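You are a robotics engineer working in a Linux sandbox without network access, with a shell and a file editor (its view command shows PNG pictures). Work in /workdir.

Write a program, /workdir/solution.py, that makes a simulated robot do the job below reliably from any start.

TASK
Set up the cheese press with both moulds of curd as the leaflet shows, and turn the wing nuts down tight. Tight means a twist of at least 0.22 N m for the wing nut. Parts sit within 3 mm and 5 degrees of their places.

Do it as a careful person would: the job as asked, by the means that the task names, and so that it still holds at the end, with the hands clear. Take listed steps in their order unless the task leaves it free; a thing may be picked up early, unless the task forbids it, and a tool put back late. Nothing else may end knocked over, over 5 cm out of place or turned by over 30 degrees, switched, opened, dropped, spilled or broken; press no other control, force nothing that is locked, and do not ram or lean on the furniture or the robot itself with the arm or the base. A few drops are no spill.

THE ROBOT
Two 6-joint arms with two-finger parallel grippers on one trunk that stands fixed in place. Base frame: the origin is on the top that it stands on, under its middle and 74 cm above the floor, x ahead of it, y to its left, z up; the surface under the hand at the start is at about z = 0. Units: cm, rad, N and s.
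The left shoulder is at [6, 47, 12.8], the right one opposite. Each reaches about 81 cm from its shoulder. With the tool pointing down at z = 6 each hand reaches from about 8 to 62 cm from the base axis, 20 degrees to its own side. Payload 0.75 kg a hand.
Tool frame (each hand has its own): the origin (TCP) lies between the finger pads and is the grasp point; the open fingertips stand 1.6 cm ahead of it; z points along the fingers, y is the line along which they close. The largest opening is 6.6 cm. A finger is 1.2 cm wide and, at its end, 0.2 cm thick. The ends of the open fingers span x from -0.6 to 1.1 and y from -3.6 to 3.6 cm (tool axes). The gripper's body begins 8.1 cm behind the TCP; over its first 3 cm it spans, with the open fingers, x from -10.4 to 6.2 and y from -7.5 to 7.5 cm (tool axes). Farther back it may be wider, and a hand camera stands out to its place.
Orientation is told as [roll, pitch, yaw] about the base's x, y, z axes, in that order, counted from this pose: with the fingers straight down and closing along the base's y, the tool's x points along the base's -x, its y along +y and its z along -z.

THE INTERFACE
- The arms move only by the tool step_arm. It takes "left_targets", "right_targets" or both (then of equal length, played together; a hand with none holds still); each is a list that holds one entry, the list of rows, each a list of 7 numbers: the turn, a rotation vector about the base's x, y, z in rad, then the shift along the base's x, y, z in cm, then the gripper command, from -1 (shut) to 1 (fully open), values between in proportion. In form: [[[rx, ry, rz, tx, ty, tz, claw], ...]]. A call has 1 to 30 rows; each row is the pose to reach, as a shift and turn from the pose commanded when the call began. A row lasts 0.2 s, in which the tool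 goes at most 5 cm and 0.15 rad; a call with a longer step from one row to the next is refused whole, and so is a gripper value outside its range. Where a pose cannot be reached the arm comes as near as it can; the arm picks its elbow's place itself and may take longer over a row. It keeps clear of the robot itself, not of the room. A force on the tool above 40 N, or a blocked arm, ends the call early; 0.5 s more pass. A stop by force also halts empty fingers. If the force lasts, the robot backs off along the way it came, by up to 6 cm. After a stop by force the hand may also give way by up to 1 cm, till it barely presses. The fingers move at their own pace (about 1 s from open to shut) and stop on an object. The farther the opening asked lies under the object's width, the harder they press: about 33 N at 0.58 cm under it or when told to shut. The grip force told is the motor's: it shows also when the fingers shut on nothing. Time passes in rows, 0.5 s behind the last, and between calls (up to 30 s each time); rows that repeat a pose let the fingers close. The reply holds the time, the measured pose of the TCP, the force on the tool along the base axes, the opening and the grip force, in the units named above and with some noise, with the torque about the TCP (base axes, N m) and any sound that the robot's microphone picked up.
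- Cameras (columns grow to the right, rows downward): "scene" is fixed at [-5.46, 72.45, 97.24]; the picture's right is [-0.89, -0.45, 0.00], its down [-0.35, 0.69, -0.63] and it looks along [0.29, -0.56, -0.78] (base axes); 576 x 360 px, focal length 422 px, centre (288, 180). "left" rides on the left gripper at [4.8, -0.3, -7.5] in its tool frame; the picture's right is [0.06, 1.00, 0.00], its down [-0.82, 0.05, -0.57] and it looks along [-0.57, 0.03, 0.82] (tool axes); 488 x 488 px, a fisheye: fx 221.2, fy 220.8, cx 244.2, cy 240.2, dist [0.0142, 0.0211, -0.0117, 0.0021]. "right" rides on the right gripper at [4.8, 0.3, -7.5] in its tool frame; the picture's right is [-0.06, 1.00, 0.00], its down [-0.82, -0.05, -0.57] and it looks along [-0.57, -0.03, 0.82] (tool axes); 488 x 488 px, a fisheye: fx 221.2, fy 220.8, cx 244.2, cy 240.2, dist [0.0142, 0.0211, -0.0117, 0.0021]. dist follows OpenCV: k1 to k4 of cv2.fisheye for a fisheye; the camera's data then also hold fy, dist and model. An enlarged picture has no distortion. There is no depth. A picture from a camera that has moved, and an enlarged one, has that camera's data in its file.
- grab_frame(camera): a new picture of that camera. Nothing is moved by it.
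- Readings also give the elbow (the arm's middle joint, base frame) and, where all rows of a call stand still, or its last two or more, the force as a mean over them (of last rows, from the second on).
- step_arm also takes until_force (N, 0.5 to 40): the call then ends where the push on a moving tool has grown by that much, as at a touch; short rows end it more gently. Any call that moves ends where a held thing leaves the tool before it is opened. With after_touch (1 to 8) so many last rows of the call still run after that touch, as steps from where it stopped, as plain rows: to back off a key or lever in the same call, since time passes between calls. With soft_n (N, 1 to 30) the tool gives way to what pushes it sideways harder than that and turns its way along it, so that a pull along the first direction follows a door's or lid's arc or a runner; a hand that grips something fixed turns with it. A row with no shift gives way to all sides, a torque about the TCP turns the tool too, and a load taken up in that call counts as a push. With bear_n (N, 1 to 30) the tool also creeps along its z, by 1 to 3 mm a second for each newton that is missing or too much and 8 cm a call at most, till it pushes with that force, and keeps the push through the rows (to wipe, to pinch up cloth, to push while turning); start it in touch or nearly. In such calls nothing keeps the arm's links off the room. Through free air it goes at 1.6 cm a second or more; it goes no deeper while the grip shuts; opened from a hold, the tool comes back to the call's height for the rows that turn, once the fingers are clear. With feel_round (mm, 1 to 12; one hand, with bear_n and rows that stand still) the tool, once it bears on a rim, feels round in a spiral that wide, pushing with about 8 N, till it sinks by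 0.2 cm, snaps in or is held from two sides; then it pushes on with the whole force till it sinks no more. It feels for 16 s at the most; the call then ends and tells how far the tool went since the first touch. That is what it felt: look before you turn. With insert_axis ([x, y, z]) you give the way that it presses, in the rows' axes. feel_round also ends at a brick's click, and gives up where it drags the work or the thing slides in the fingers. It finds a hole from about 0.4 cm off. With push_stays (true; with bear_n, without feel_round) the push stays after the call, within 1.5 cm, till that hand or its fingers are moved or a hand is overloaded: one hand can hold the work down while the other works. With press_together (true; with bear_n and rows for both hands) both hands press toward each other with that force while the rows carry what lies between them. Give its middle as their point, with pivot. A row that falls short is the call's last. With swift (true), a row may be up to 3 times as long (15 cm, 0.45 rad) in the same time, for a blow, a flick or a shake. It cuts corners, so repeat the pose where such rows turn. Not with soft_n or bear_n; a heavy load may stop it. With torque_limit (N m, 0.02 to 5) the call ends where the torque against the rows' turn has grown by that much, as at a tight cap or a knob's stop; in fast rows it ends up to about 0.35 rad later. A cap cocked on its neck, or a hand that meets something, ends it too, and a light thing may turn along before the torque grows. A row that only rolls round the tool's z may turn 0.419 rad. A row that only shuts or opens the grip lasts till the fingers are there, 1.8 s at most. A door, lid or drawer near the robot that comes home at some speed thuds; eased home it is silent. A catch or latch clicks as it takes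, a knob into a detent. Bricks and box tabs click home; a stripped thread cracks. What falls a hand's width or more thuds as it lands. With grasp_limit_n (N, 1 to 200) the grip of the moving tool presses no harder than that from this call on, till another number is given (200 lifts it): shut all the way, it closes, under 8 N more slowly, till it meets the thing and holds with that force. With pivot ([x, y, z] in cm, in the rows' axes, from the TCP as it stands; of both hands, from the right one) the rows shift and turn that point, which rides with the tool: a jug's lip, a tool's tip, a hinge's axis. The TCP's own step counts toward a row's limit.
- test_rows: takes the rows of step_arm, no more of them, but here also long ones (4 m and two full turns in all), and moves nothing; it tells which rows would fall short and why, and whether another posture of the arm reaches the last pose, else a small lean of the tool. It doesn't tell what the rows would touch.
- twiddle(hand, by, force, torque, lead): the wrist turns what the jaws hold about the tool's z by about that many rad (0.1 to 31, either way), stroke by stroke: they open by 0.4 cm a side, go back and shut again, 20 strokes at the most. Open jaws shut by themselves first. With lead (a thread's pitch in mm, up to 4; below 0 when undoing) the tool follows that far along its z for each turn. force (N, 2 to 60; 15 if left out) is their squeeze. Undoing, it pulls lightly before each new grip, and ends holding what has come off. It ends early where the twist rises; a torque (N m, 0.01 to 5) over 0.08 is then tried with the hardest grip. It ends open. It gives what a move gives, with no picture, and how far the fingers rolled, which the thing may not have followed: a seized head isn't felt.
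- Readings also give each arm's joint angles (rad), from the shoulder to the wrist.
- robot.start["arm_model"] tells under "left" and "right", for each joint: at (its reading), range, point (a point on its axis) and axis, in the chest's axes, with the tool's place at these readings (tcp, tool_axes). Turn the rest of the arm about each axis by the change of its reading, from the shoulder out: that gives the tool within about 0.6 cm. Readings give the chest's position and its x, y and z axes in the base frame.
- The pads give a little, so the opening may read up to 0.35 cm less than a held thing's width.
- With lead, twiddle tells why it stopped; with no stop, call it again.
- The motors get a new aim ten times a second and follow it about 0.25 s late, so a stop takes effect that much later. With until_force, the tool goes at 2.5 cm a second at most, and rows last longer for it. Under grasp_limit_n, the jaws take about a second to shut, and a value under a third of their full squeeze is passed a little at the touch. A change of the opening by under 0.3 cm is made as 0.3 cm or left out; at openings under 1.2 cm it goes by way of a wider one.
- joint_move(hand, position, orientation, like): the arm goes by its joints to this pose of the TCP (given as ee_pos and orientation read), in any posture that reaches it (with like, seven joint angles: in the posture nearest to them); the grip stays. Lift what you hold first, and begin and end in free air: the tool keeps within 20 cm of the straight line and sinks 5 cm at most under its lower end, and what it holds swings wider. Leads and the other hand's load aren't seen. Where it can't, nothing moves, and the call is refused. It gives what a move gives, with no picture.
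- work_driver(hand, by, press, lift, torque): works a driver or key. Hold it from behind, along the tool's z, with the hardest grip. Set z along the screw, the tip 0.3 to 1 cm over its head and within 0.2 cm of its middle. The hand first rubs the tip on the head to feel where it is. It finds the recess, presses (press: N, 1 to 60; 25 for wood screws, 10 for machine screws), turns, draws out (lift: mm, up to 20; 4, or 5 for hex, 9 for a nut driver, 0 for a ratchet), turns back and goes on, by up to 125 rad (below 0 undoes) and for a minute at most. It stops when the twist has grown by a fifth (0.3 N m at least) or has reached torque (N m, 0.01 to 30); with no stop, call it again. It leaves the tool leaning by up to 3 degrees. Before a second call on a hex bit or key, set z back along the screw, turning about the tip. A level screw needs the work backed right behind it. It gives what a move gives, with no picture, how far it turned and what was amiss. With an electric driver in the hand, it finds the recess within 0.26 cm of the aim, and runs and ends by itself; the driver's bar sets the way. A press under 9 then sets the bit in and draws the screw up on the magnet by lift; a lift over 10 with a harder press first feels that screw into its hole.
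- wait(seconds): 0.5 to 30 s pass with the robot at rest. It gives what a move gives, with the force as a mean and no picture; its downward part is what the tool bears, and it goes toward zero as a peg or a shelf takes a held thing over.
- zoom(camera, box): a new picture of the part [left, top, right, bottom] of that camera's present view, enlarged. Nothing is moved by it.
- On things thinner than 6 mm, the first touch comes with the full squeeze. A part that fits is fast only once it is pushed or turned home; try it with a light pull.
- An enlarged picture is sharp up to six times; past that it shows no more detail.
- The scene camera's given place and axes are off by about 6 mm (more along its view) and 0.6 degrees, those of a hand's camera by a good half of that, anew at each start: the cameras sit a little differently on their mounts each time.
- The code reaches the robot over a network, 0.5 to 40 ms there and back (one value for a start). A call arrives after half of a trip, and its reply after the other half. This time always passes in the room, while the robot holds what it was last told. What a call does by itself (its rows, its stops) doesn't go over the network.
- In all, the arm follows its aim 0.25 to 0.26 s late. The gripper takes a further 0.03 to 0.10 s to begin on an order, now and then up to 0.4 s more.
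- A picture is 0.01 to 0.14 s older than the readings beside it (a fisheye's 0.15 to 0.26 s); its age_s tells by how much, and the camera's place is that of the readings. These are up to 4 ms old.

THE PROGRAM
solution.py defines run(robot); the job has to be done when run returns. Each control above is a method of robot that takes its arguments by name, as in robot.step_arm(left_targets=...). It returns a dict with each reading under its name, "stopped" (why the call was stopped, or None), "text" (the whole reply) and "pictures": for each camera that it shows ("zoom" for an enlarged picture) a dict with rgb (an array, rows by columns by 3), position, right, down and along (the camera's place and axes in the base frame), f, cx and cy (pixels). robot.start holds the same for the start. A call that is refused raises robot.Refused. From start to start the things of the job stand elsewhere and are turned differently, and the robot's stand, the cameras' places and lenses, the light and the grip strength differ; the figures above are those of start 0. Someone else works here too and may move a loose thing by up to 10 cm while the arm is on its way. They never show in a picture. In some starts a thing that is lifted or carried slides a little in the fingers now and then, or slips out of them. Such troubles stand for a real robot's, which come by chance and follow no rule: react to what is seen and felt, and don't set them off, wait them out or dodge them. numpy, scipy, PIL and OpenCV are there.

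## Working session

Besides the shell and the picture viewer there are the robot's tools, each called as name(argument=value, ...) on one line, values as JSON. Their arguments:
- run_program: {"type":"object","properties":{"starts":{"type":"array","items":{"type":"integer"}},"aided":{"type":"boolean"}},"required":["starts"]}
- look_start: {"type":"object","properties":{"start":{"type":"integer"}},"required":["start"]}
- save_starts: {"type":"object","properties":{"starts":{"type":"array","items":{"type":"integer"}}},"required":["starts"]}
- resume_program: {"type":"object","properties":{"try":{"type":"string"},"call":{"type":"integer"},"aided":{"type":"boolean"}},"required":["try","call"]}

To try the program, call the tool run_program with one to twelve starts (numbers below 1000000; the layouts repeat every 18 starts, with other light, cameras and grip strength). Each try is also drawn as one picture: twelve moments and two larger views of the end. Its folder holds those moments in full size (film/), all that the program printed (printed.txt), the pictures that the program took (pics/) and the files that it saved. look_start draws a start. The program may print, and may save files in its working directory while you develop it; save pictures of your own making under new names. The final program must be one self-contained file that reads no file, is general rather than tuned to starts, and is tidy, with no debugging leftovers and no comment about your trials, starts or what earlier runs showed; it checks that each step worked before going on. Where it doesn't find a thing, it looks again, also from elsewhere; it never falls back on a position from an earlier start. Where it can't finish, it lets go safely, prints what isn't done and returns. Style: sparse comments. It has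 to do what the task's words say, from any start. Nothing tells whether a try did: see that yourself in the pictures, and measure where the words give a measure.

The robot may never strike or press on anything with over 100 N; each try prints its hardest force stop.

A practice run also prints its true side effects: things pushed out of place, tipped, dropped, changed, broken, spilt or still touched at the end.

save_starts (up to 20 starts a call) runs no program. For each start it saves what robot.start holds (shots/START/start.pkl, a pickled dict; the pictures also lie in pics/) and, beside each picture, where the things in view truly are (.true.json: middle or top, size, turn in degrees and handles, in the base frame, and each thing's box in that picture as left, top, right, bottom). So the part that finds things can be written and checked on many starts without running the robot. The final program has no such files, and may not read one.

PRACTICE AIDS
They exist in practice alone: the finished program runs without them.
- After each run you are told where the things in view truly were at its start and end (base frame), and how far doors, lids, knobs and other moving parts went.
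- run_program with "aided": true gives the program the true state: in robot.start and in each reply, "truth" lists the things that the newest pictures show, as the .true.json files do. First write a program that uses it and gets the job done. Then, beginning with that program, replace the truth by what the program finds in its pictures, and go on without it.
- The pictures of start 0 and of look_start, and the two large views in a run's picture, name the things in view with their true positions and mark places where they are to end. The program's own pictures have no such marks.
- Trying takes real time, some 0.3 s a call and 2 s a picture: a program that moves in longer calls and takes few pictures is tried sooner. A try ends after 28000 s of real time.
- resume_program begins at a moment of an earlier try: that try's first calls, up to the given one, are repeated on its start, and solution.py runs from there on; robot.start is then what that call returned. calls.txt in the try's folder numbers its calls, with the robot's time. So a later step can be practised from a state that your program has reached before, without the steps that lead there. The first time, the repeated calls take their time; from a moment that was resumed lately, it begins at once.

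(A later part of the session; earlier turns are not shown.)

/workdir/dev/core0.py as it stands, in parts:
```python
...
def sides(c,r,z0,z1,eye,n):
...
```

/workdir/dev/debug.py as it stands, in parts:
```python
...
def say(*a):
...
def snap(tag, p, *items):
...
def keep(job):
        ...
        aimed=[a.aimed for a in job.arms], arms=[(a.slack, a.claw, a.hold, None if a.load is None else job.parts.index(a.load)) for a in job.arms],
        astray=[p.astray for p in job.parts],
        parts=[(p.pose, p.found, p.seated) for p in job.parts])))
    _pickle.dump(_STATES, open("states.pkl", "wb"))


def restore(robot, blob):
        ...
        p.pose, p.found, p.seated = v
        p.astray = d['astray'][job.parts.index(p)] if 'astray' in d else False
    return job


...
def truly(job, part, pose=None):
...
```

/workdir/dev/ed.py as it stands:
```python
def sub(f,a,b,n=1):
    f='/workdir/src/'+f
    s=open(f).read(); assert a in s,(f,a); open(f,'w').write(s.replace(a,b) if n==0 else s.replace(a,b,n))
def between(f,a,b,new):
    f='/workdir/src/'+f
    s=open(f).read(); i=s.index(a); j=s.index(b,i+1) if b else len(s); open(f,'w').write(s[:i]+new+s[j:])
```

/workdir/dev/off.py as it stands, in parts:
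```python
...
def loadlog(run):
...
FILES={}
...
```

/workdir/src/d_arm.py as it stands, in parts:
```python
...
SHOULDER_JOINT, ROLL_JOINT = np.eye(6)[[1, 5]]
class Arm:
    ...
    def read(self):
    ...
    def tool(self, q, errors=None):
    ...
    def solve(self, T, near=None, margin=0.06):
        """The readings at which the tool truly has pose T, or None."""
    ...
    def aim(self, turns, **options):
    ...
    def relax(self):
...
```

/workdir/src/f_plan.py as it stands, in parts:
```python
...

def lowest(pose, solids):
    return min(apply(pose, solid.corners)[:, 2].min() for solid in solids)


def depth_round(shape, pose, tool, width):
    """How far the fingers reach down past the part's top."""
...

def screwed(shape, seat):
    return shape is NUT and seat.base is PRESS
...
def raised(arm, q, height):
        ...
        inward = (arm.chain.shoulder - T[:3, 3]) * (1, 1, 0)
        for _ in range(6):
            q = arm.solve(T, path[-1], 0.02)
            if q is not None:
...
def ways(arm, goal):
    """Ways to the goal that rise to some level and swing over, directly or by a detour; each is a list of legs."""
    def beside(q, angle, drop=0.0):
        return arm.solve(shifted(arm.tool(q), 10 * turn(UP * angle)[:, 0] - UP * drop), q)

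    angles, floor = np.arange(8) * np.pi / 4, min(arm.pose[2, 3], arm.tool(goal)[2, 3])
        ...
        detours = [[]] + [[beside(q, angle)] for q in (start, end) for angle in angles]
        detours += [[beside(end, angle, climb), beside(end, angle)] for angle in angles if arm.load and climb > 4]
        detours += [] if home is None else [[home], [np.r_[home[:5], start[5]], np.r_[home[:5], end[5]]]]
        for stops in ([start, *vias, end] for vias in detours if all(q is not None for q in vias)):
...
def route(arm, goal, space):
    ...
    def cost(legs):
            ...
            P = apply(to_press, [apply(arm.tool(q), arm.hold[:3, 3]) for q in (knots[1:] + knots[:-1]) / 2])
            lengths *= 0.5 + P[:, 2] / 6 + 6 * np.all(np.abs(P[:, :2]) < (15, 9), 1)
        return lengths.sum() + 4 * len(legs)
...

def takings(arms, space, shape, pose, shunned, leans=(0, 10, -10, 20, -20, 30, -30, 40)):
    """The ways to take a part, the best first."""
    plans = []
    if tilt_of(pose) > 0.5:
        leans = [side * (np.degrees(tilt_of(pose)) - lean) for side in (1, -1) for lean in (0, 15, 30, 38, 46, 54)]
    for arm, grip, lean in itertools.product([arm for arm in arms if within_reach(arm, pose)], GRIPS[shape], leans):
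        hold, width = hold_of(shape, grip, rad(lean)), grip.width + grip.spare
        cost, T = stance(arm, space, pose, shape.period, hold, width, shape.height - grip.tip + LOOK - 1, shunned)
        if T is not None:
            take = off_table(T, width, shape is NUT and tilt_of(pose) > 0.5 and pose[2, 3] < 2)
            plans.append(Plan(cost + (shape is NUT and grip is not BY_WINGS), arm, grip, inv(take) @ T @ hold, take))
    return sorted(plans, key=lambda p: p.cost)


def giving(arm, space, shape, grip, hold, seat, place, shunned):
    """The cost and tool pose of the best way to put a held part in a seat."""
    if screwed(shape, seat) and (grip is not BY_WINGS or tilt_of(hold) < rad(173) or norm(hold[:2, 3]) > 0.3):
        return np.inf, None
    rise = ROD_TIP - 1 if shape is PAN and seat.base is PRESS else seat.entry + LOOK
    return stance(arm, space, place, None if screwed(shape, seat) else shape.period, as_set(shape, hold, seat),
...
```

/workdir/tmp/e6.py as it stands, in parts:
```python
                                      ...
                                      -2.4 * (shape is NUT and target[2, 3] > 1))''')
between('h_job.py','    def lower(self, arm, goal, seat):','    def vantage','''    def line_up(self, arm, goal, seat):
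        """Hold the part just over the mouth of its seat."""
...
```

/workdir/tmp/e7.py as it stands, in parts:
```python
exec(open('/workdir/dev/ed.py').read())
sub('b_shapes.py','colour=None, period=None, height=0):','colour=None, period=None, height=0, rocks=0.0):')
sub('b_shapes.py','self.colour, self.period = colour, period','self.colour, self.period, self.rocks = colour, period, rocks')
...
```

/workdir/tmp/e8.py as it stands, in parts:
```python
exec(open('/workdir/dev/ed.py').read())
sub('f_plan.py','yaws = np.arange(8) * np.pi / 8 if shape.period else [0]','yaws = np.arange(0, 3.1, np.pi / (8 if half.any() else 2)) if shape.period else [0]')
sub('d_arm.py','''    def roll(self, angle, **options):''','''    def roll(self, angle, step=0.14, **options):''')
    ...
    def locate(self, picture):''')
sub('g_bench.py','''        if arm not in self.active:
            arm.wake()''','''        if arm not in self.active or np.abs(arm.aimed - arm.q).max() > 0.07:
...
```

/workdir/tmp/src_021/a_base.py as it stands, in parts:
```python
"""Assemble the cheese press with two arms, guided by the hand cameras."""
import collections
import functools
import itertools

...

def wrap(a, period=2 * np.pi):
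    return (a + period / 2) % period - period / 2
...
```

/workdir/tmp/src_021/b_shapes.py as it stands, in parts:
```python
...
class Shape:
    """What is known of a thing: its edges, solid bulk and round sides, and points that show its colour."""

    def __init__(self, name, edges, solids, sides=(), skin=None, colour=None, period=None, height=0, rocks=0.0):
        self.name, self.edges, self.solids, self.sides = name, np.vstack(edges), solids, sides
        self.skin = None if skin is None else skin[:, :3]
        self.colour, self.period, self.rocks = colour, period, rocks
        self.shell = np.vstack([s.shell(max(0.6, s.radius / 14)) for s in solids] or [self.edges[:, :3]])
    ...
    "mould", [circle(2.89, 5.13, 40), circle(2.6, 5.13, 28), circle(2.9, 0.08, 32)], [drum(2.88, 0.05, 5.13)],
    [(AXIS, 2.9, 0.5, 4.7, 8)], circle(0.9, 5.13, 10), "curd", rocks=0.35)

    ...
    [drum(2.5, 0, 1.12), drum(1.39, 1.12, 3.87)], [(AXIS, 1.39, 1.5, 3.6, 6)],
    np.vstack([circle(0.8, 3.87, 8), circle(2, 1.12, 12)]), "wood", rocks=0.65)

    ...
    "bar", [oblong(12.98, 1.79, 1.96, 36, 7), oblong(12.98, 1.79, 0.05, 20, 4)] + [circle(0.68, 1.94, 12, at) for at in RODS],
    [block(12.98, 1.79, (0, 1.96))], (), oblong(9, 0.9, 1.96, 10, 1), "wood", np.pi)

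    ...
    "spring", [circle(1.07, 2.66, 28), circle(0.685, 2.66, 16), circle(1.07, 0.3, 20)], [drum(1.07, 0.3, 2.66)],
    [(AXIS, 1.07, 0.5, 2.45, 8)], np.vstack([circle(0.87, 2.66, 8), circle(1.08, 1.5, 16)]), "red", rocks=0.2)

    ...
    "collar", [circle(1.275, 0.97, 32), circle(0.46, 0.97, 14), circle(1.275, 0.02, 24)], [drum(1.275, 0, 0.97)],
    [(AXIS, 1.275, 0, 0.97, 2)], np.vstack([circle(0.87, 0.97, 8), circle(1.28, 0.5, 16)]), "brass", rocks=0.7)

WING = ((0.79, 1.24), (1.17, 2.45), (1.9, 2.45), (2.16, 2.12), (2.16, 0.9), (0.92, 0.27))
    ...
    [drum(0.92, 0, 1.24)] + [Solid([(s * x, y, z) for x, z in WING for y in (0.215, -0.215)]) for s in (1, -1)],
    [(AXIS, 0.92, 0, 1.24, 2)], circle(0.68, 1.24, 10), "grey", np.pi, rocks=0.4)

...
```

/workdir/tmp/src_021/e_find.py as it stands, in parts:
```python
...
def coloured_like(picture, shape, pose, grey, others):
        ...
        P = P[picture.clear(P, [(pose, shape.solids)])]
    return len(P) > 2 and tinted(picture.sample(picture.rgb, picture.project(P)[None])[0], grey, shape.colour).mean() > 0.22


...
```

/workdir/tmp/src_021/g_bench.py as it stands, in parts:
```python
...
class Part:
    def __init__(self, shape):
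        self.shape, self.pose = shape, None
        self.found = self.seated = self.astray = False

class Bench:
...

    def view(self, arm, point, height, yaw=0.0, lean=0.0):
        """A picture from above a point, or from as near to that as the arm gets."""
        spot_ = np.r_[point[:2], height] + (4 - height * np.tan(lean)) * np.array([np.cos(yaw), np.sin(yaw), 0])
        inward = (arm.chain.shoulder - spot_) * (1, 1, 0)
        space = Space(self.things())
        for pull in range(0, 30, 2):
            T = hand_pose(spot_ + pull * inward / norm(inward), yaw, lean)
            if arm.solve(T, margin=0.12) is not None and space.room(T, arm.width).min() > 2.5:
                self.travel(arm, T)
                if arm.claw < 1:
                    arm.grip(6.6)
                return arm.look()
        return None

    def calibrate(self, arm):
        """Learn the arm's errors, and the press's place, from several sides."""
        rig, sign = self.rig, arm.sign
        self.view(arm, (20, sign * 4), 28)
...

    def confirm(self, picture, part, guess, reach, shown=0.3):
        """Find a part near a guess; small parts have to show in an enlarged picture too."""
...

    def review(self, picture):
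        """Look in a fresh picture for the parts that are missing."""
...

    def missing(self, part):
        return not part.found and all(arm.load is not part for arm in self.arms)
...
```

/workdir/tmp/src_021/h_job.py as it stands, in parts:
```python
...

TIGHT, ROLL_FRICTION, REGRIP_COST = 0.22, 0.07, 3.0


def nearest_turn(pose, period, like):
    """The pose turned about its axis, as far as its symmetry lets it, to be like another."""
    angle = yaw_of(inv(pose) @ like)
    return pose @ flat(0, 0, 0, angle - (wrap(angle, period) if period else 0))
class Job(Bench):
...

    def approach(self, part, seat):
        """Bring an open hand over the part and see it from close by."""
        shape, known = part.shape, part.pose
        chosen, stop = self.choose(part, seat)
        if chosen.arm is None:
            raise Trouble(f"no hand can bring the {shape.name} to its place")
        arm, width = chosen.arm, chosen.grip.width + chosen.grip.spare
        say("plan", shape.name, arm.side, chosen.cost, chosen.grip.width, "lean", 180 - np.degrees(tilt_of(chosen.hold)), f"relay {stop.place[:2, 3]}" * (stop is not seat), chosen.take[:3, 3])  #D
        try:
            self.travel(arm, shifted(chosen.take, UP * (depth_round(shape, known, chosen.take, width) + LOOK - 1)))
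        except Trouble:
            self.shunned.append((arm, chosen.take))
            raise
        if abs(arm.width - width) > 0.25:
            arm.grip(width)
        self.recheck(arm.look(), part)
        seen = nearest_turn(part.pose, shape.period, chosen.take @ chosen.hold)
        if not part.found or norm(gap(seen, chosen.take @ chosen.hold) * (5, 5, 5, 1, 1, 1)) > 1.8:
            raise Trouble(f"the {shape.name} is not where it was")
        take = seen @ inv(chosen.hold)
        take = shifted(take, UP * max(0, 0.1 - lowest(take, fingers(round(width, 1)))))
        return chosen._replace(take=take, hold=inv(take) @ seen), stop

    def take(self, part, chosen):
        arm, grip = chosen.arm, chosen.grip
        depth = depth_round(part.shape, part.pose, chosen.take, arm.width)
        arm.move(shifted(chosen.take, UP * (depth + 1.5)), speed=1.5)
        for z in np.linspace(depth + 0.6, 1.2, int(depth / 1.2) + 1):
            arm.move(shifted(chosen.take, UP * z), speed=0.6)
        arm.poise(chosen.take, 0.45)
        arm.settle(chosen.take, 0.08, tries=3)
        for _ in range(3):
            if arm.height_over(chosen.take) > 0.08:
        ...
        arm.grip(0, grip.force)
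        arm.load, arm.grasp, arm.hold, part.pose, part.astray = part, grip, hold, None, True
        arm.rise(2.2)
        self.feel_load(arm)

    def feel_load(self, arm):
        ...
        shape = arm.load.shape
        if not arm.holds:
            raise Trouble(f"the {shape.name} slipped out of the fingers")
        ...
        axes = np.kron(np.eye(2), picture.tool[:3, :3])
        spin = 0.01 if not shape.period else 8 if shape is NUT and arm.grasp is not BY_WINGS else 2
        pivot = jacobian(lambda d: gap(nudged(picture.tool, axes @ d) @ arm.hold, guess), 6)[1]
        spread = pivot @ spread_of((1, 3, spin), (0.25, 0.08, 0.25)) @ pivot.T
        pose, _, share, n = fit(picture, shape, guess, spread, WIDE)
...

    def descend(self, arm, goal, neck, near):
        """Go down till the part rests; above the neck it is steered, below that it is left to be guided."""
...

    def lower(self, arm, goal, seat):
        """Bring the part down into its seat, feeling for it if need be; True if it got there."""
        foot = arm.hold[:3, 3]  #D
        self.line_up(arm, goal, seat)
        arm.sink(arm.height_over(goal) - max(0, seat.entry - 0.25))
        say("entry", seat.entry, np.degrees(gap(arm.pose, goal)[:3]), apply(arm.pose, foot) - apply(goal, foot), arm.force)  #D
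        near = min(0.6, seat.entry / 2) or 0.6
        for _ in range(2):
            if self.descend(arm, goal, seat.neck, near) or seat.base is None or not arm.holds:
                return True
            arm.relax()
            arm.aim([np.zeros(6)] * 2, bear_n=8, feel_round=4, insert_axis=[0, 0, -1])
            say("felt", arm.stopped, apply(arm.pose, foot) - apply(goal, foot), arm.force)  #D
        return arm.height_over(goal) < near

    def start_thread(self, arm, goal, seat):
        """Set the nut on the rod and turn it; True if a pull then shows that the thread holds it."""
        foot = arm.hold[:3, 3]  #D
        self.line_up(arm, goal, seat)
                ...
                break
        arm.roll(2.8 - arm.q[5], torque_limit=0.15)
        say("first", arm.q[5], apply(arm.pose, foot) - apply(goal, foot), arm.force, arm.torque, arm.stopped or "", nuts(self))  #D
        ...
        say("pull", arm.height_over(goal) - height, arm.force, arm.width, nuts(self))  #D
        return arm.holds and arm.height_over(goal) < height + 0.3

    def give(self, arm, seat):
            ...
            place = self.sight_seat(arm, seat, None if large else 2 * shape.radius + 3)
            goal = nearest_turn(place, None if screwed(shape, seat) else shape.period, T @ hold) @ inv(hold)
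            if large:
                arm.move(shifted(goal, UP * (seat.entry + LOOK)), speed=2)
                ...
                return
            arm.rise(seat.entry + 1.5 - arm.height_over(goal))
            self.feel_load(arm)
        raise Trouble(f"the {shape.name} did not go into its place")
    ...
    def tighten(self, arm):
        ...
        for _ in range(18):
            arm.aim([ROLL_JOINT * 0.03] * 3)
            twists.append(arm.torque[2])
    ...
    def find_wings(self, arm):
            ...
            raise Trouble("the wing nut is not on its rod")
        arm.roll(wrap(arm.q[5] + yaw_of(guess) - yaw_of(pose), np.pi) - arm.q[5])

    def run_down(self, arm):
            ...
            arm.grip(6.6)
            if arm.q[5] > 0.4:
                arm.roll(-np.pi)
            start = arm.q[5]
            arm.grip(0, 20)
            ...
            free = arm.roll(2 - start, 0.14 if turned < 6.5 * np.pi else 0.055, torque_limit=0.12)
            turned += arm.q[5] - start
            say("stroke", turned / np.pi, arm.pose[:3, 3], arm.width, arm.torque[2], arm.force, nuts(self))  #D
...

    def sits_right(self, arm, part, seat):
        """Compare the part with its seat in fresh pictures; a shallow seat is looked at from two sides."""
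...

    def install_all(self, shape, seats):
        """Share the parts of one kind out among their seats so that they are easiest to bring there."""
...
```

```bash
cd /workdir && cat > /tmp/e.py <<'E'
exec(open('/workdir/dev/ed.py').read())
sub('f_plan.py','''            lengths *= 0.5 + P[:, 2] / 6 + 6 * np.all(np.abs(P[:, :2]) < (15, 9), 1)''','''            lengths *= (0.4 + P[:, 2] / 6) * (1 + 2 * np.all(np.abs(P[:, :2]) < (15, 9), 1))''')
sub('f_plan.py','''    def beside(q, angle, drop=0.0):
        return arm.solve(shifted(arm.tool(q), 10 * turn(UP * angle)[:, 0] - UP * drop), q)
''','''    def beside(q, angle, aside=0.0, drop=0.0):
        return arm.solve(shifted(arm.tool(q), turn(UP * angle) @ (10, aside, -drop)), q)
''')
sub('f_plan.py','''        detours += [[beside(end, angle, climb), beside(end, angle)] for angle in angles if arm.load and climb > 4]
''','''        if arm.load:
            detours += [[beside(end, angle, aside, max(0, climb)), beside(end, angle)] for angle in angles
                        for aside in ((0,) if climb > 4 else (15, -15))]
''')
E
python /tmp/e.py; time (python dev/t20.py 0 2 > /tmp/a.txt 2>&1 & python dev/t20.py 4 10 > /tmp/b.txt 2>&1; wait); cat /tmp/a.txt /tmp/b.txt
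```

```text
0 wh:l3^19 mo:l1^9 mo:l2^11 fo:l4^11 fo:l4^13 ba:r1^20 sp:r1^20 sp:r6^20/30 co:r2^20 co:l5^20/20 wi:r2^20 wi:r12^14/10h>12,6>l5^20
2 wh:l3^25 mo:l1^14 mo:l2^11/10 fo:l4^11 fo:l4^11/10 ba:r2^20/10 sp:r3^20/10 sp:l3^20/10 co:r2^20 co:r6^6>15,-3>l2^20 wi:r1^20 wi:r8^7/10h>15,0>l1^20
4 wh:l4^19/10 mo:l1^9 mo:l2^18/10 fo:l4^11 fo:l6^11/10 ba:r1^23 sp:r1^20 sp:r4^20/20 co:r2^20 co:r4^20/10 wi:r1^20 wi:r10^5/20h>9,-9>l3^20
10 wh:l3^18 mo:l1^9 mo:l2^9 fo:l4^12 fo:l4^11/10 ba:r1^20 sp:r1^20 sp:r7^20/30 co:r2^20 co:r5^20/20 wi:r6^3/10h>9,-21>r1^20 wi:r7^5/10h>36,0>l1^20
real	1m19.334s
user	2m29.160s
sys	0m0.113s
```

```bash
cd /workdir && cat > /tmp/e.py <<'E'
exec(open('/workdir/dev/ed.py').read())
# shapes: rests, side skins
sub('b_shapes.py','''    def __init__(self, name, edges, solids, sides=(), skin=None, colour=None, period=None, height=0, rocks=0.0):
''','''    def __init__(self, name, edges, solids, sides=(), skin=None, colour=None, period=None, height=0, rests=(0,), rocks=0.0):
''')
sub('b_shapes.py','''    """What is known of a thing: its edges, solid bulk and round sides, and points that show its colour."""
''','''    """What is known of a thing: its edges, solid bulk and round sides, points that show its colour, the turn after
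    which it looks the same, the tilts at which it can lie, and the tilt from which it rocks back upright."""
''')
sub('b_shapes.py','self.colour, self.period, self.rocks = colour, period, rocks','self.colour, self.period, self.rests, self.rocks = colour, period, rad(rests), rocks')
sub('b_shapes.py','"curd", rocks=0.35)','"curd", rests=(0, 90), rocks=0.35)')
sub('b_shapes.py','''circle(2, 1.12, 12)]), "wood", rocks=0.65)''','''circle(2, 1.12, 12), circle(2.51, 0.6, 12)]), "wood", rests=(0, 112, 180), rocks=0.65)''')
sub('b_shapes.py','''oblong(9, 0.9, 1.96, 10, 1), "wood", np.pi)''','''np.vstack([oblong(9, 0.9, 1.96, 10, 1), oblong(9, 1.8, 1, 5, 1)]), "wood", np.pi,
    rests=(0, 90))''')
sub('b_shapes.py','"red", rocks=0.2)','"red",\n    rests=(0, 90), rocks=0.2)')
sub('b_shapes.py','"brass", rocks=0.7)','"brass",\n    rests=(0, 90), rocks=0.7)')
sub('b_shapes.py','''circle(0.68, 1.24, 10), "grey", np.pi, rocks=0.4)''','''np.vstack([circle(0.68, 1.24, 10), circle(0.93, 0.6, 10)]), "grey", np.pi,
    rests=(0, 90, 180), rocks=0.4)''')
sub('e_find.py','''    return len(P) > 2 and tinted(picture.sample(picture.rgb, picture.project(P)[None])[0], grey, shape.colour).mean() > 0.22
''','''    if len(P) < 3:
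        return tilt_of(pose) > 1
    return tinted(picture.sample(picture.rgb, picture.project(P)[None])[0], grey, shape.colour).mean() > 0.22
''')
open('/workdir/src/e_find.py','a').write('''

def coarse_step(shape):
    return 0.25 + 0.06 * shape.radius


def attitudes(shape):
    """The poses in which a part can lie on the table with its middle over the origin."""
    for tilt in shape.rests:
        pose = frame(v=(tilt, 0, 0)) @ frame(-shape.middle)
        span = (np.pi if shape is BAR else 2 * np.pi) if 1 < tilt < 3 else shape.period or 0.01
        for yaw in np.arange(0, span, min(0.3, 1.5 * coarse_step(shape) / shape.radius)):
            yield flat(0, 0, -lowest(pose, shape.solids), yaw) @ pose


def size_up(picture, shape, guess, reach, others=()):
    """Like spot, for a part that may lie tilted or on something."""
    middle, eye, about_middle = apply(guess, shape.middle), picture.pose[:3, 3], np.eye(6)
    about_middle[3:, :3] = np.cross(np.eye(3), middle - guess[:3, 3])
    spread = about_middle @ spread_of(min(14, 25 * reach), (reach / 2, reach / 2, reach)) @ about_middle.T
    blurs = np.array((0.5, 0.35, 0.25, 0.18, 0.12)) * min(reach, 0.4 * shape.radius) * picture.scale(middle)
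    pose = home_in(picture, shape, guess, spread, blurs, others)
    pose, _, share, _ = fit(picture, shape, pose, spread / 2, NEAR, others)
    worth, ray = merit(picture, shape, pose, share, others), apply(pose, shape.middle) - eye
    if lowest(pose, shape.solids) < 0.04 * norm(ray):
        if tilt_of(pose) < 0.25 / shape.radius ** 0.5:
            pose = flat(*apply(pose, shape.middle), yaw_of(pose)) @ frame(-shape.middle)
        pose = shifted(pose, -ray * lowest(pose, shape.solids) / ray[2])
    return pose, worth


def standing(pose):
    return tilt_of(pose) < 0.01 and pose[2, 3] < 0.3
''')
sub('a_base.py','''def wrap(''','''def lowest(pose, solids):
    return min(apply(pose, solid.corners)[:, 2].min() for solid in solids)


def wrap(''')
sub('f_plan.py','''def lowest(pose, solids):
    return min(apply(pose, solid.corners)[:, 2].min() for solid in solids)


''','')
between('f_plan.py','def takings(','def giving','''def takings(arms, space, shape, pose, shunned, leans=(0, 10, -10, 20, -20, 30, -30, 40)):
    """The ways to take a part, the best first. One that lies on its side is taken with the hand leaning to its top."""
    plans, poses, lying = [], [pose], tilt_of(pose) > 0.5
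    if lying and shape in (SPRING, COLLAR, BAR):
        poses.append(pose @ frame(2 * shape.middle, (np.pi, 0, 0)))
    if lying and shape is NUT:
        poses = [pose @ flat(0, 0, 0, -np.arctan(pose[2, 0] / pose[2, 1]))]
    for pose, arm, grip in itertools.product(poses, [arm for arm in arms if within_reach(arm, pose)], GRIPS[shape]):
        slants = [side * (tilt_of(pose) - rad(lean)) for side in (1, -1) for lean in (0, 15, 25, 35, 45, 52)]
        for lean in slants if tilt_of(pose) > 0.5 else rad(leans):
            hold, width = hold_of(shape, grip, lean), grip.width + grip.spare
            cost, T = stance(arm, space, pose, shape.period, hold, width, shape.height - grip.tip + LOOK - 1, shunned)
            if T is not None:
                take = off_table(T, width, lying and shape is NUT and pose[2, 3] < 2)
                plans.append(Plan(cost + (shape is NUT and grip is not BY_WINGS), arm, grip, inv(take) @ T @ hold, take))
    return sorted(plans, key=lambda p: p.cost)


''')
# bench
sub('g_bench.py','self.found = self.seated = self.astray = False','self.found = self.seated = False')
between('g_bench.py','    def view(self','    def calibrate','''    def view(self, arm, point, height, yaw=0.0, lean=0.0):
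        """A picture from above a point, or from as near to that as the arm gets; or None."""
        place = np.r_[point[:2], height] + (4 - height * np.tan(lean)) * np.array([np.cos(yaw), np.sin(yaw), 0])
        outward = (place - arm.chain.shoulder) * (1, 1, 0)
        space = Space(self.things())
        for pull in range(0, 30, 2):
            T = hand_pose(place + pull * outward / norm(outward) * np.sign(25 - norm(outward)), yaw, lean)
            if arm.solve(T, margin=0.12) is not None and space.room(T, 6.6).min() > 2.5:
                with contextlib.suppress(Trouble):
                    self.travel(arm, T)
                    if arm.claw < 1:
                        arm.grip(6.6)
                    return arm.look()
                break
        return None

''')
sub('a_base.py','import collections\n','import collections\nimport contextlib\n')
between('g_bench.py','    def confirm(self','    def review(','''    def confirm(self, picture, part, guess, reach, shown=0.3, find=spot):
        """Find a part near a guess; small parts have to show in an enlarged picture too."""
        shape, others, grey = part.shape, self.others(part), self.grey[picture.arm]
        needed = {NUT: 0.58, PAN: 0.62, BAR: 0.78}.get(shape, 0.7) - 0.06 * (find is size_up and shape is not NUT)
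        pose, worth = find(picture, shape, guess, reach, others)
        say("confirm?", find.__name__, shape.name, apply(pose, shape.middle), np.degrees(tilt_of(pose)), worth) if find is size_up else 0  #D
        twins = [twin.pose[:3, 3] for twin in self.parts if twin.shape is shape and twin.found and twin is not part]
        taken = np.vstack([Space(self.things(part, *filter(self.missing, self.parts))).points if find is spot else 99 * UP, *twins])
        if (worth < needed - 0.18 or norm(taken - pose[:3, 3], axis=1).min() < 1.2
                or in_view(picture, shape, pose, others) < shown or not coloured_like(picture, shape, pose, grey, others)
                or shape is NUT and pose[2, 3] < 2 and not on_bare_table(picture, shape, pose, grey, others)):
            return False
        rough = worth  #D
        if shape.radius < 4:
            picture = picture.arm.look(apply(pose, shape.middle), 2 * shape.radius + 3)
            pose, worth = find(picture, shape, pose, 0.4, others)
        say("confirm" if find is spot else "sized", shape.name, apply(pose, shape.middle), np.degrees(yaw_of(pose)), np.degrees(tilt_of(pose)), rough, worth, truly(self, part, pose))  #D
        if shown < 0.5 or find is size_up: snap("confirm", picture, (shape, pose, others))  #D
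        if worth > needed:
            part.found = True
            part.pose = flat(*pose[:2, 3], np.clip(pose[2, 3], -0.15, 0.15), yaw_of(pose)) if find is spot else pose
        return worth > needed

    def recheck(self, picture, part):
        """See from close by that a part is still there, else look round for it."""
        self.grey.setdefault(picture.arm, Chart(picture, 0, self.others()).grey)
        find, reach = (spot, 1.2) if standing(part.pose) else (size_up, 0.7)
        if not self.confirm(picture, part, part.pose, reach, find=find):
            part.found = False
            self.review(picture)

''')
between('g_bench.py','    def missing(self',None,'''    def rummage(self, picture, part, point):
        """Look for a part that may have fallen over or onto something: round a point, and wherever its colour shows."""
        shape, step, grey = part.shape, coarse_step(part.shape), self.grey[picture.arm]
        P = Space(self.things(self.stand, CARD, *filter(self.missing, self.parts))).points
        leads = [guess[:3, 3] for guess in seeds(Chart(picture, min(shape.radius, shape.height / 2), self.others()), shape)]
        for cell in grid(range(-9, 10, 3), range(-9, 10, 3)) + point[:2]:
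            heights = np.r_[0, P[norm(P[:, :2] - cell, axis=1) < 1.2, 2]]
            leads += [np.r_[cell, z] for z in {heights[heights < top].max().round(1) for top in (8.5, 11.5)}]
        tries = []
        for lead in leads:
            for pose, score in sorted((search(picture, shape, shifted(attitude, lead), 1.5, step) for attitude in attitudes(shape)),
                                      key=lambda found: -found[1])[:3]:
                if coloured_like(picture, shape, pose, grey, self.others(part)):
                    tries.append((pose, score))
        for pose, _ in sorted(tries, key=lambda found: -found[1])[:8]:
            if self.confirm(picture, part, pose, 0.6 + 0.15 * shape.radius, 0.4, size_up):
                return

    def missing(self, part):
        return not part.found and all(arm.load is not part for arm in self.arms)

    def seek(self, parts):
        """Look from place after place till these parts are found, first where one of them was last."""
        views = [(arm, np.array([x, arm.sign * y]), yaw) for yaw in (0, 1.3) for some in (self.VIEWS[:3], self.VIEWS[3:])
                 for arm in self.arms for x, y in some]
        for last in [part.pose for part in parts if not part.found and part.pose is not None][:1]:
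            arms = sorted(self.arms, key=lambda arm: norm(last[:3, 3] - arm.chain.shoulder) - 8 * (arm in self.active))
            views.sort(key=lambda view: norm(view[1] - last[:2, 3]) + 5 * (view[0] is not arms[0]) + 10 * view[2])
            views[:0] = [(arms[0], last[:2, 3] + (x, 0), yaw) for x, yaw in ((0, 0.2), (-6, 1.0), (6, 2.2))]
        for arm, point, yaw in views:
            if all(part.found for part in parts):
                return
            picture = self.view(arm, point, 22 if yaw else 27, -arm.sign * yaw)
            if picture is not None:
                self.review(picture)
                for part in parts:
                    if not part.found and (yaw or part.pose is not None):
                        self.rummage(picture, part, point)
        lost = [part.shape.name for part in parts if not part.found]
        if lost:
            raise Trouble("not found: " + ", ".join(lost))
''')
# job
sub('h_job.py','''TIGHT, ROLL_FRICTION, REGRIP_COST = 0.22, 0.07, 3.0
''','''TIGHT, ROLL_FRICTION, REGRIP_COST = 0.22, 0.07, 3.0
PROBES = [np.zeros(3)] * 3 + [0.17 * turn(UP * k * np.pi / 3)[:, 0] for k in (0, 2, 4, 1, 3, 5)]
# For a seated part: the least share of its outline that has to show, and the most that it may seem off in cm and degrees.
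SEATED = {PAN: (0.45, 0.45, 5), MOULD: (0.42, 0.5, 6), FOLLOWER: (0.6, 0.7, 10), BAR: (0.55, 0.5, 4),
          SPRING: (0.45, 0.9, 10), COLLAR: (0.65, 0.6, 8)}
''')
between('h_job.py','    def approach(self','    def take(self','''    def approach(self, part, seat):
        """Bring an open hand over the part and see it from close by."""
        shape = part.shape
        chosen, stop = self.choose(part, seat)
        if chosen.arm is None:
            part.found = False
            raise Trouble(f"no hand can bring the {shape.name} to its place")
        arm, width, known = chosen.arm, chosen.grip.width + chosen.grip.spare, chosen.take @ chosen.hold
        say("plan", shape.name, arm.side, chosen.cost, chosen.grip.width, "lean", 180 - np.degrees(tilt_of(chosen.hold)), 180 - np.degrees(tilt_of(chosen.take)), f"relay {stop.place[:2, 3]}" * (stop is not seat), chosen.take[:3, 3])  #D
        try:
            self.travel(arm, shifted(chosen.take, UP * (depth_round(shape, known, chosen.take, width) + LOOK - 1)))
        except Trouble:
            self.shunned.append((arm, chosen.take))
            raise
        if abs(arm.width - width) > 0.25:
            arm.grip(width)
        self.recheck(arm.look(), part)
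        seen = min((nearest_turn(pose, shape.period, known) for pose in readings(shape, part.pose)),
                   key=lambda pose: norm(gap(pose, known)[:3]))
        if not part.found or norm(gap(seen, known) * (4, 4, 4, 1, 1, 1)) > 1.8:
            raise Trouble(f"the {shape.name} is not where it was")
        take = off_table(seen @ inv(chosen.hold), width, skimmed(shape, seen))
        return chosen._replace(take=take, hold=inv(take) @ seen), stop

    def lift_clear(self, arm):
        space, load = Space(self.things()), arm.load and (arm.load.shape, arm.hold)
        for _ in range(6):
            arm.rise(2.2)
            if arm.stopped or space.room(arm.pose, arm.width, load).min() > 0.9:
                return

''')
sub('f_plan.py','''    plans, poses, lying = [], [pose], tilt_of(pose) > 0.5
    if lying and shape in (SPRING, COLLAR, BAR):
        poses.append(pose @ frame(2 * shape.middle, (np.pi, 0, 0)))
    if lying and shape is NUT:
        poses = [pose @ flat(0, 0, 0, -np.arctan(pose[2, 0] / pose[2, 1]))]
    for pose, arm, grip in itertools.product(poses, [arm for arm in arms if within_reach(arm, pose)], GRIPS[shape]):''','''    plans, arms = [], [arm for arm in arms if within_reach(arm, pose)]
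    for pose, arm, grip in itertools.product(readings(shape, pose), arms, GRIPS[shape]):''')
sub('f_plan.py','take = off_table(T, width, lying and shape is NUT and pose[2, 3] < 2)','take = off_table(T, width, skimmed(shape, pose))')
sub('f_plan.py','''def screwed(''','''def skimmed(shape, pose):
    return shape is NUT and tilt_of(pose) > 1 and pose[2, 3] < 2


def readings(shape, pose):
    """The poses to plan a grasp by: either end of a fallen part may do as its top, and a fallen nut is taken level."""
    if tilt_of(pose) > 0.5 and shape in (SPRING, COLLAR, BAR):
        return [pose, pose @ frame(2 * shape.middle, (np.pi, 0, 0))]
    return [pose @ flat(0, 0, 0, -np.arctan(pose[2, 0] / pose[2, 1])) if skimmed(shape, pose) else pose]


def screwed(''')
sub('h_job.py','''        arm.load, arm.grasp, arm.hold, part.pose, part.astray = part, grip, hold, None, True
        arm.rise(2.2)
''','''        arm.load, arm.grasp, arm.hold, part.pose = part, grip, hold, None
        self.lift_clear(arm)
''')
sub('h_job.py','arm.holds:','arm.holds():',0)
sub('h_job.py','arm.holds and','arm.holds() and',0)
sub('h_job.py','''        spin = 0.01 if not shape.period else 8 if shape is NUT and arm.grasp is not BY_WINGS else 2
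''','''        spin = 0.01 if not shape.period else 8 if shape is NUT and arm.grasp is not BY_WINGS else 2
        slant = 12 if shape is NUT and tilt_of(arm.hold) < 2.6 else 1
''')
sub('h_job.py','spread_of((1, 3, spin), (0.25, 0.08, 0.25))','spread_of((slant, max(3, slant / 2), max(spin, slant)), (0.25, 0.08, 0.25))')
between('h_job.py','    def descend(self','    def start_thread','''    def lower(self, arm, goal, seat):
        """Bring the part down till it rests; True if that is in its seat. Below the neck it is left to be guided."""
        self.line_up(arm, goal, seat)
        arm.sink(arm.height_over(goal) - max(0, seat.entry - 0.25))
        say("entry", seat.entry, np.degrees(gap(arm.pose, goal)[:3]), apply(arm.pose, arm.hold[:3, 3]) - apply(goal, arm.hold[:3, 3]), arm.force)  #D
        behind, near = 0.0, min(0.6, seat.entry / 2) or 0.6
        while (height := arm.height_over(goal)) > -0.3 and not arm.stopped:
            at_mouth = height > seat.entry - 0.5
            if behind > (0.22 if height < near or at_mouth and arm.force[2] > 8 else 0.8):
                break
            drop = 0.3 if at_mouth else np.clip(height / 2, 0.25, 0.55)
            steered = 0 < seat.neck < height
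            arm.move(shifted(goal, UP * (height - drop)) if steered else shifted(arm.pose, -UP * drop), speed=0.3)
            behind = max(0.0, behind + drop + arm.height_over(goal) - height)
            say("  down", behind, apply(arm.pose, arm.hold[:3, 3]) - apply(goal, arm.hold[:3, 3]), arm.force, arm.stopped or "")  #D
        return arm.height_over(goal) < near or seat.base is None

''')
sub('h_job.py','arm.roll(2.8 - arm.q[5], torque_limit=0.15)','arm.roll(2.8 - arm.wound, torque_limit=0.15)')
sub('h_job.py','''        for _ in range(6):
            planned = arm.hold''','''        for probe in PROBES:
            planned = arm.hold''')
sub('h_job.py','''            goal = nearest_turn(place, None if screwed(shape, seat) else shape.period, T @ hold) @ inv(hold)
''','''            goal = shifted(nearest_turn(place, None if screwed(shape, seat) else shape.period, T @ hold) @ inv(hold), probe)
''')
sub('h_job.py','''            arm.rise(seat.entry + 1.5 - arm.height_over(goal))
            self.feel_load(arm)''','''            say("blocked", arm.height_over(goal))  #D
            arm.rise(seat.entry + 2.5 - arm.height_over(goal))
            self.feel_load(arm)''')
sub('h_job.py','arm.aim([ROLL_JOINT * 0.03] * 3)','arm.roll(0.03)')
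sub('h_job.py','''        arm.roll(wrap(arm.q[5] + yaw_of(guess) - yaw_of(pose), np.pi) - arm.q[5])''','''        arm.roll(wrap(arm.wound + yaw_of(guess) - yaw_of(pose), np.pi) - arm.wound)''')
sub('h_job.py','''            if arm.q[5] > 0.4:
                arm.roll(-np.pi)
            start = arm.q[5]''','''            if arm.wound > 0.4:
                arm.roll(-np.pi)
            start = arm.wound''')
sub('h_job.py','turned += arm.q[5] - start','turned += arm.wound - start')
between('h_job.py','    def sits_right(self','    def install_all','''    def sits_right(self, part, seat):
        """Compare the part with its seat in fresh pictures; a shallow seat is looked at from two sides."""
        shape, place = part.shape, self.place_of(seat)
        if shape is NUT or norm(part.pose[:2, 3] - place[:2, 3]) > 2.5:
            return part.seated
        arm, shallow, misses = (self.active or self.arms)[0], seat.entry < 1, []
        least, length, angle = SEATED[shape]
        for yaw in [None] * (part.found and not shallow) + [-2.2 * arm.sign, 0, -1.1 * arm.sign]:
            if yaw is not None and not self.view(arm, place[:3, 3] - 11 * turn(UP * yaw)[:, 0], place[2, 3] + 13, yaw):
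                continue
            with contextlib.suppress(Trouble):
                seen = nearest_turn(self.sight_seat(arm, seat) if shallow else place, shape.period, part.pose)
                picture, others = arm.look_at(shape, seen), self.others(part)
                spread = spread_of((3, 3, 2 if shape.period else 0.01), 0.3)
                pose, _, share, n = fit(picture, shape, seen, spread, WIDE[3:], others)
                say("placed", shape.name, share, n, np.degrees(gap(pose, seen)[:3]), gap(pose, seen)[3:], truly(self, part, seen))  #D
                snap("placed", picture, (shape, pose, others))  #D
                misses += [gap(pose, seen)] * bool(share > least and n > 20)
            miss = np.mean(misses if shallow else misses[-1:], 0) if len(misses) > shallow else np.full(6, np.inf)
            if norm(miss[3:]) < length and norm(miss[:3]) < rad(angle):
                part.pose = shifted(nearest_turn(place, shape.period, part.pose), miss[3:] * (0.7, 0.7, 0))
                part.found = part.seated = True
                return True
        part.found = False
        return False

    def put_aside(self, arm):
        part, space = arm.load, Space(self.things())
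        places = handy(space.free_places(part.shape), [arm], *[arm.pose[:3, 3]] * 4)[:30]
        for hold, place in itertools.product((arm.hold, hold_of(part.shape, arm.grasp, 0)), places):
            seat = Seat(None, place)
            T = giving(arm, space, part.shape, arm.grasp, hold, seat, place, self.shunned)[1]
            if T is not None:
                self.travel(arm, shifted(T, UP * LOOK))
                self.lower(arm, T, seat)
                arm.relax()
                self.let_go(arm, seat)
                part.found = False
                return

    def recover(self):
        """Put down what a hand holds, or note where it was lost."""
        for arm in [arm for arm in self.arms if arm.load]:
            for _ in range(3):
                with contextlib.suppress(Trouble):
                    if arm.load and arm.holds():
                        self.lift_clear(arm)
                        self.put_aside(arm)
            if arm.load and arm.holds():
                raise Trouble(f"there is no place to put the {arm.load.shape.name} down")
            if arm.load:
                arm.load.pose, arm.load.found, arm.load = flat(*apply(arm.pose, arm.hold[:3, 3])[:2]), False, None

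    def bring(self, part, seat):
        chosen, stop = self.approach(part, seat)
        self.take(part, chosen)
        self.give(chosen.arm, stop)
        try:
            if screwed(part.shape, stop):
                self.run_down(chosen.arm)
                part.seated = True
        finally:
            self.let_go(chosen.arm, stop)

    def install(self, part, seat):
        for _ in range(14):
            if self.sits_right(part, seat):
                keep(self)  #D
                return
            self.seek([part])
            try:
                self.bring(part, seat)
            except Trouble as trouble:
                say("trouble", trouble)  #D
                self.recover()
                keep(self)  #D
        raise Trouble(f"the {part.shape.name} could not be put in its place")

''')
sub('../dev/debug.py',"        astray=[p.astray for p in job.parts],\n","")
sub('../dev/debug.py',"        p.astray = d['astray'][job.parts.index(p)] if 'astray' in d else False\n","")
E
python /tmp/e.py; ./build.sh; ls runs/021_start132/pics | tail -32 | head -8; python - <<'E'
exec(open('/workdir/dev/off.py').read())
L=loadlog('021_start132'); print(FILES['021_start132',840])
L=loadlog('021_start133'); print(FILES['021_start133',627])
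L=loadlog('021_start137'); print([(n,f[-20:]) for (r,n),f in sorted(FILES.items()) if r=='021_start137' and 546<n<580])
print(sorted(pickle.load(open('/workdir/runs/021_start137/states.pkl','rb'))))
E
```

```text
1888 solution.py
966_right.json
966_right.png
967_zoom.json
967_zoom.png
969_right.json
969_right.png
970_zoom.json
970_zoom.png
/workdir/runs/021_start132/pics/899_zoom.png
/workdir/runs/021_start133/pics/681_zoom.png
[(548, '7/pics/599_right.png'), (551, '7/pics/602_right.png'), (552, '37/pics/603_zoom.png'), (554, '7/pics/606_right.png'), (556, '7/pics/608_right.png'), (558, '7/pics/610_right.png'), (560, '7/pics/612_right.png'), (562, '7/pics/614_right.png'), (567, '37/pics/619_left.png'), (571, '7/pics/623_right.png'), (573, '7/pics/625_right.png'), (575, '7/pics/627_right.png'), (576, '37/pics/628_zoom.png'), (578, '7/pics/631_right.png')]
[63, 76, 116, 158, 203, 234, 270, 276, 354, 394, 412, 461, 493, 523, 545, 548]
```

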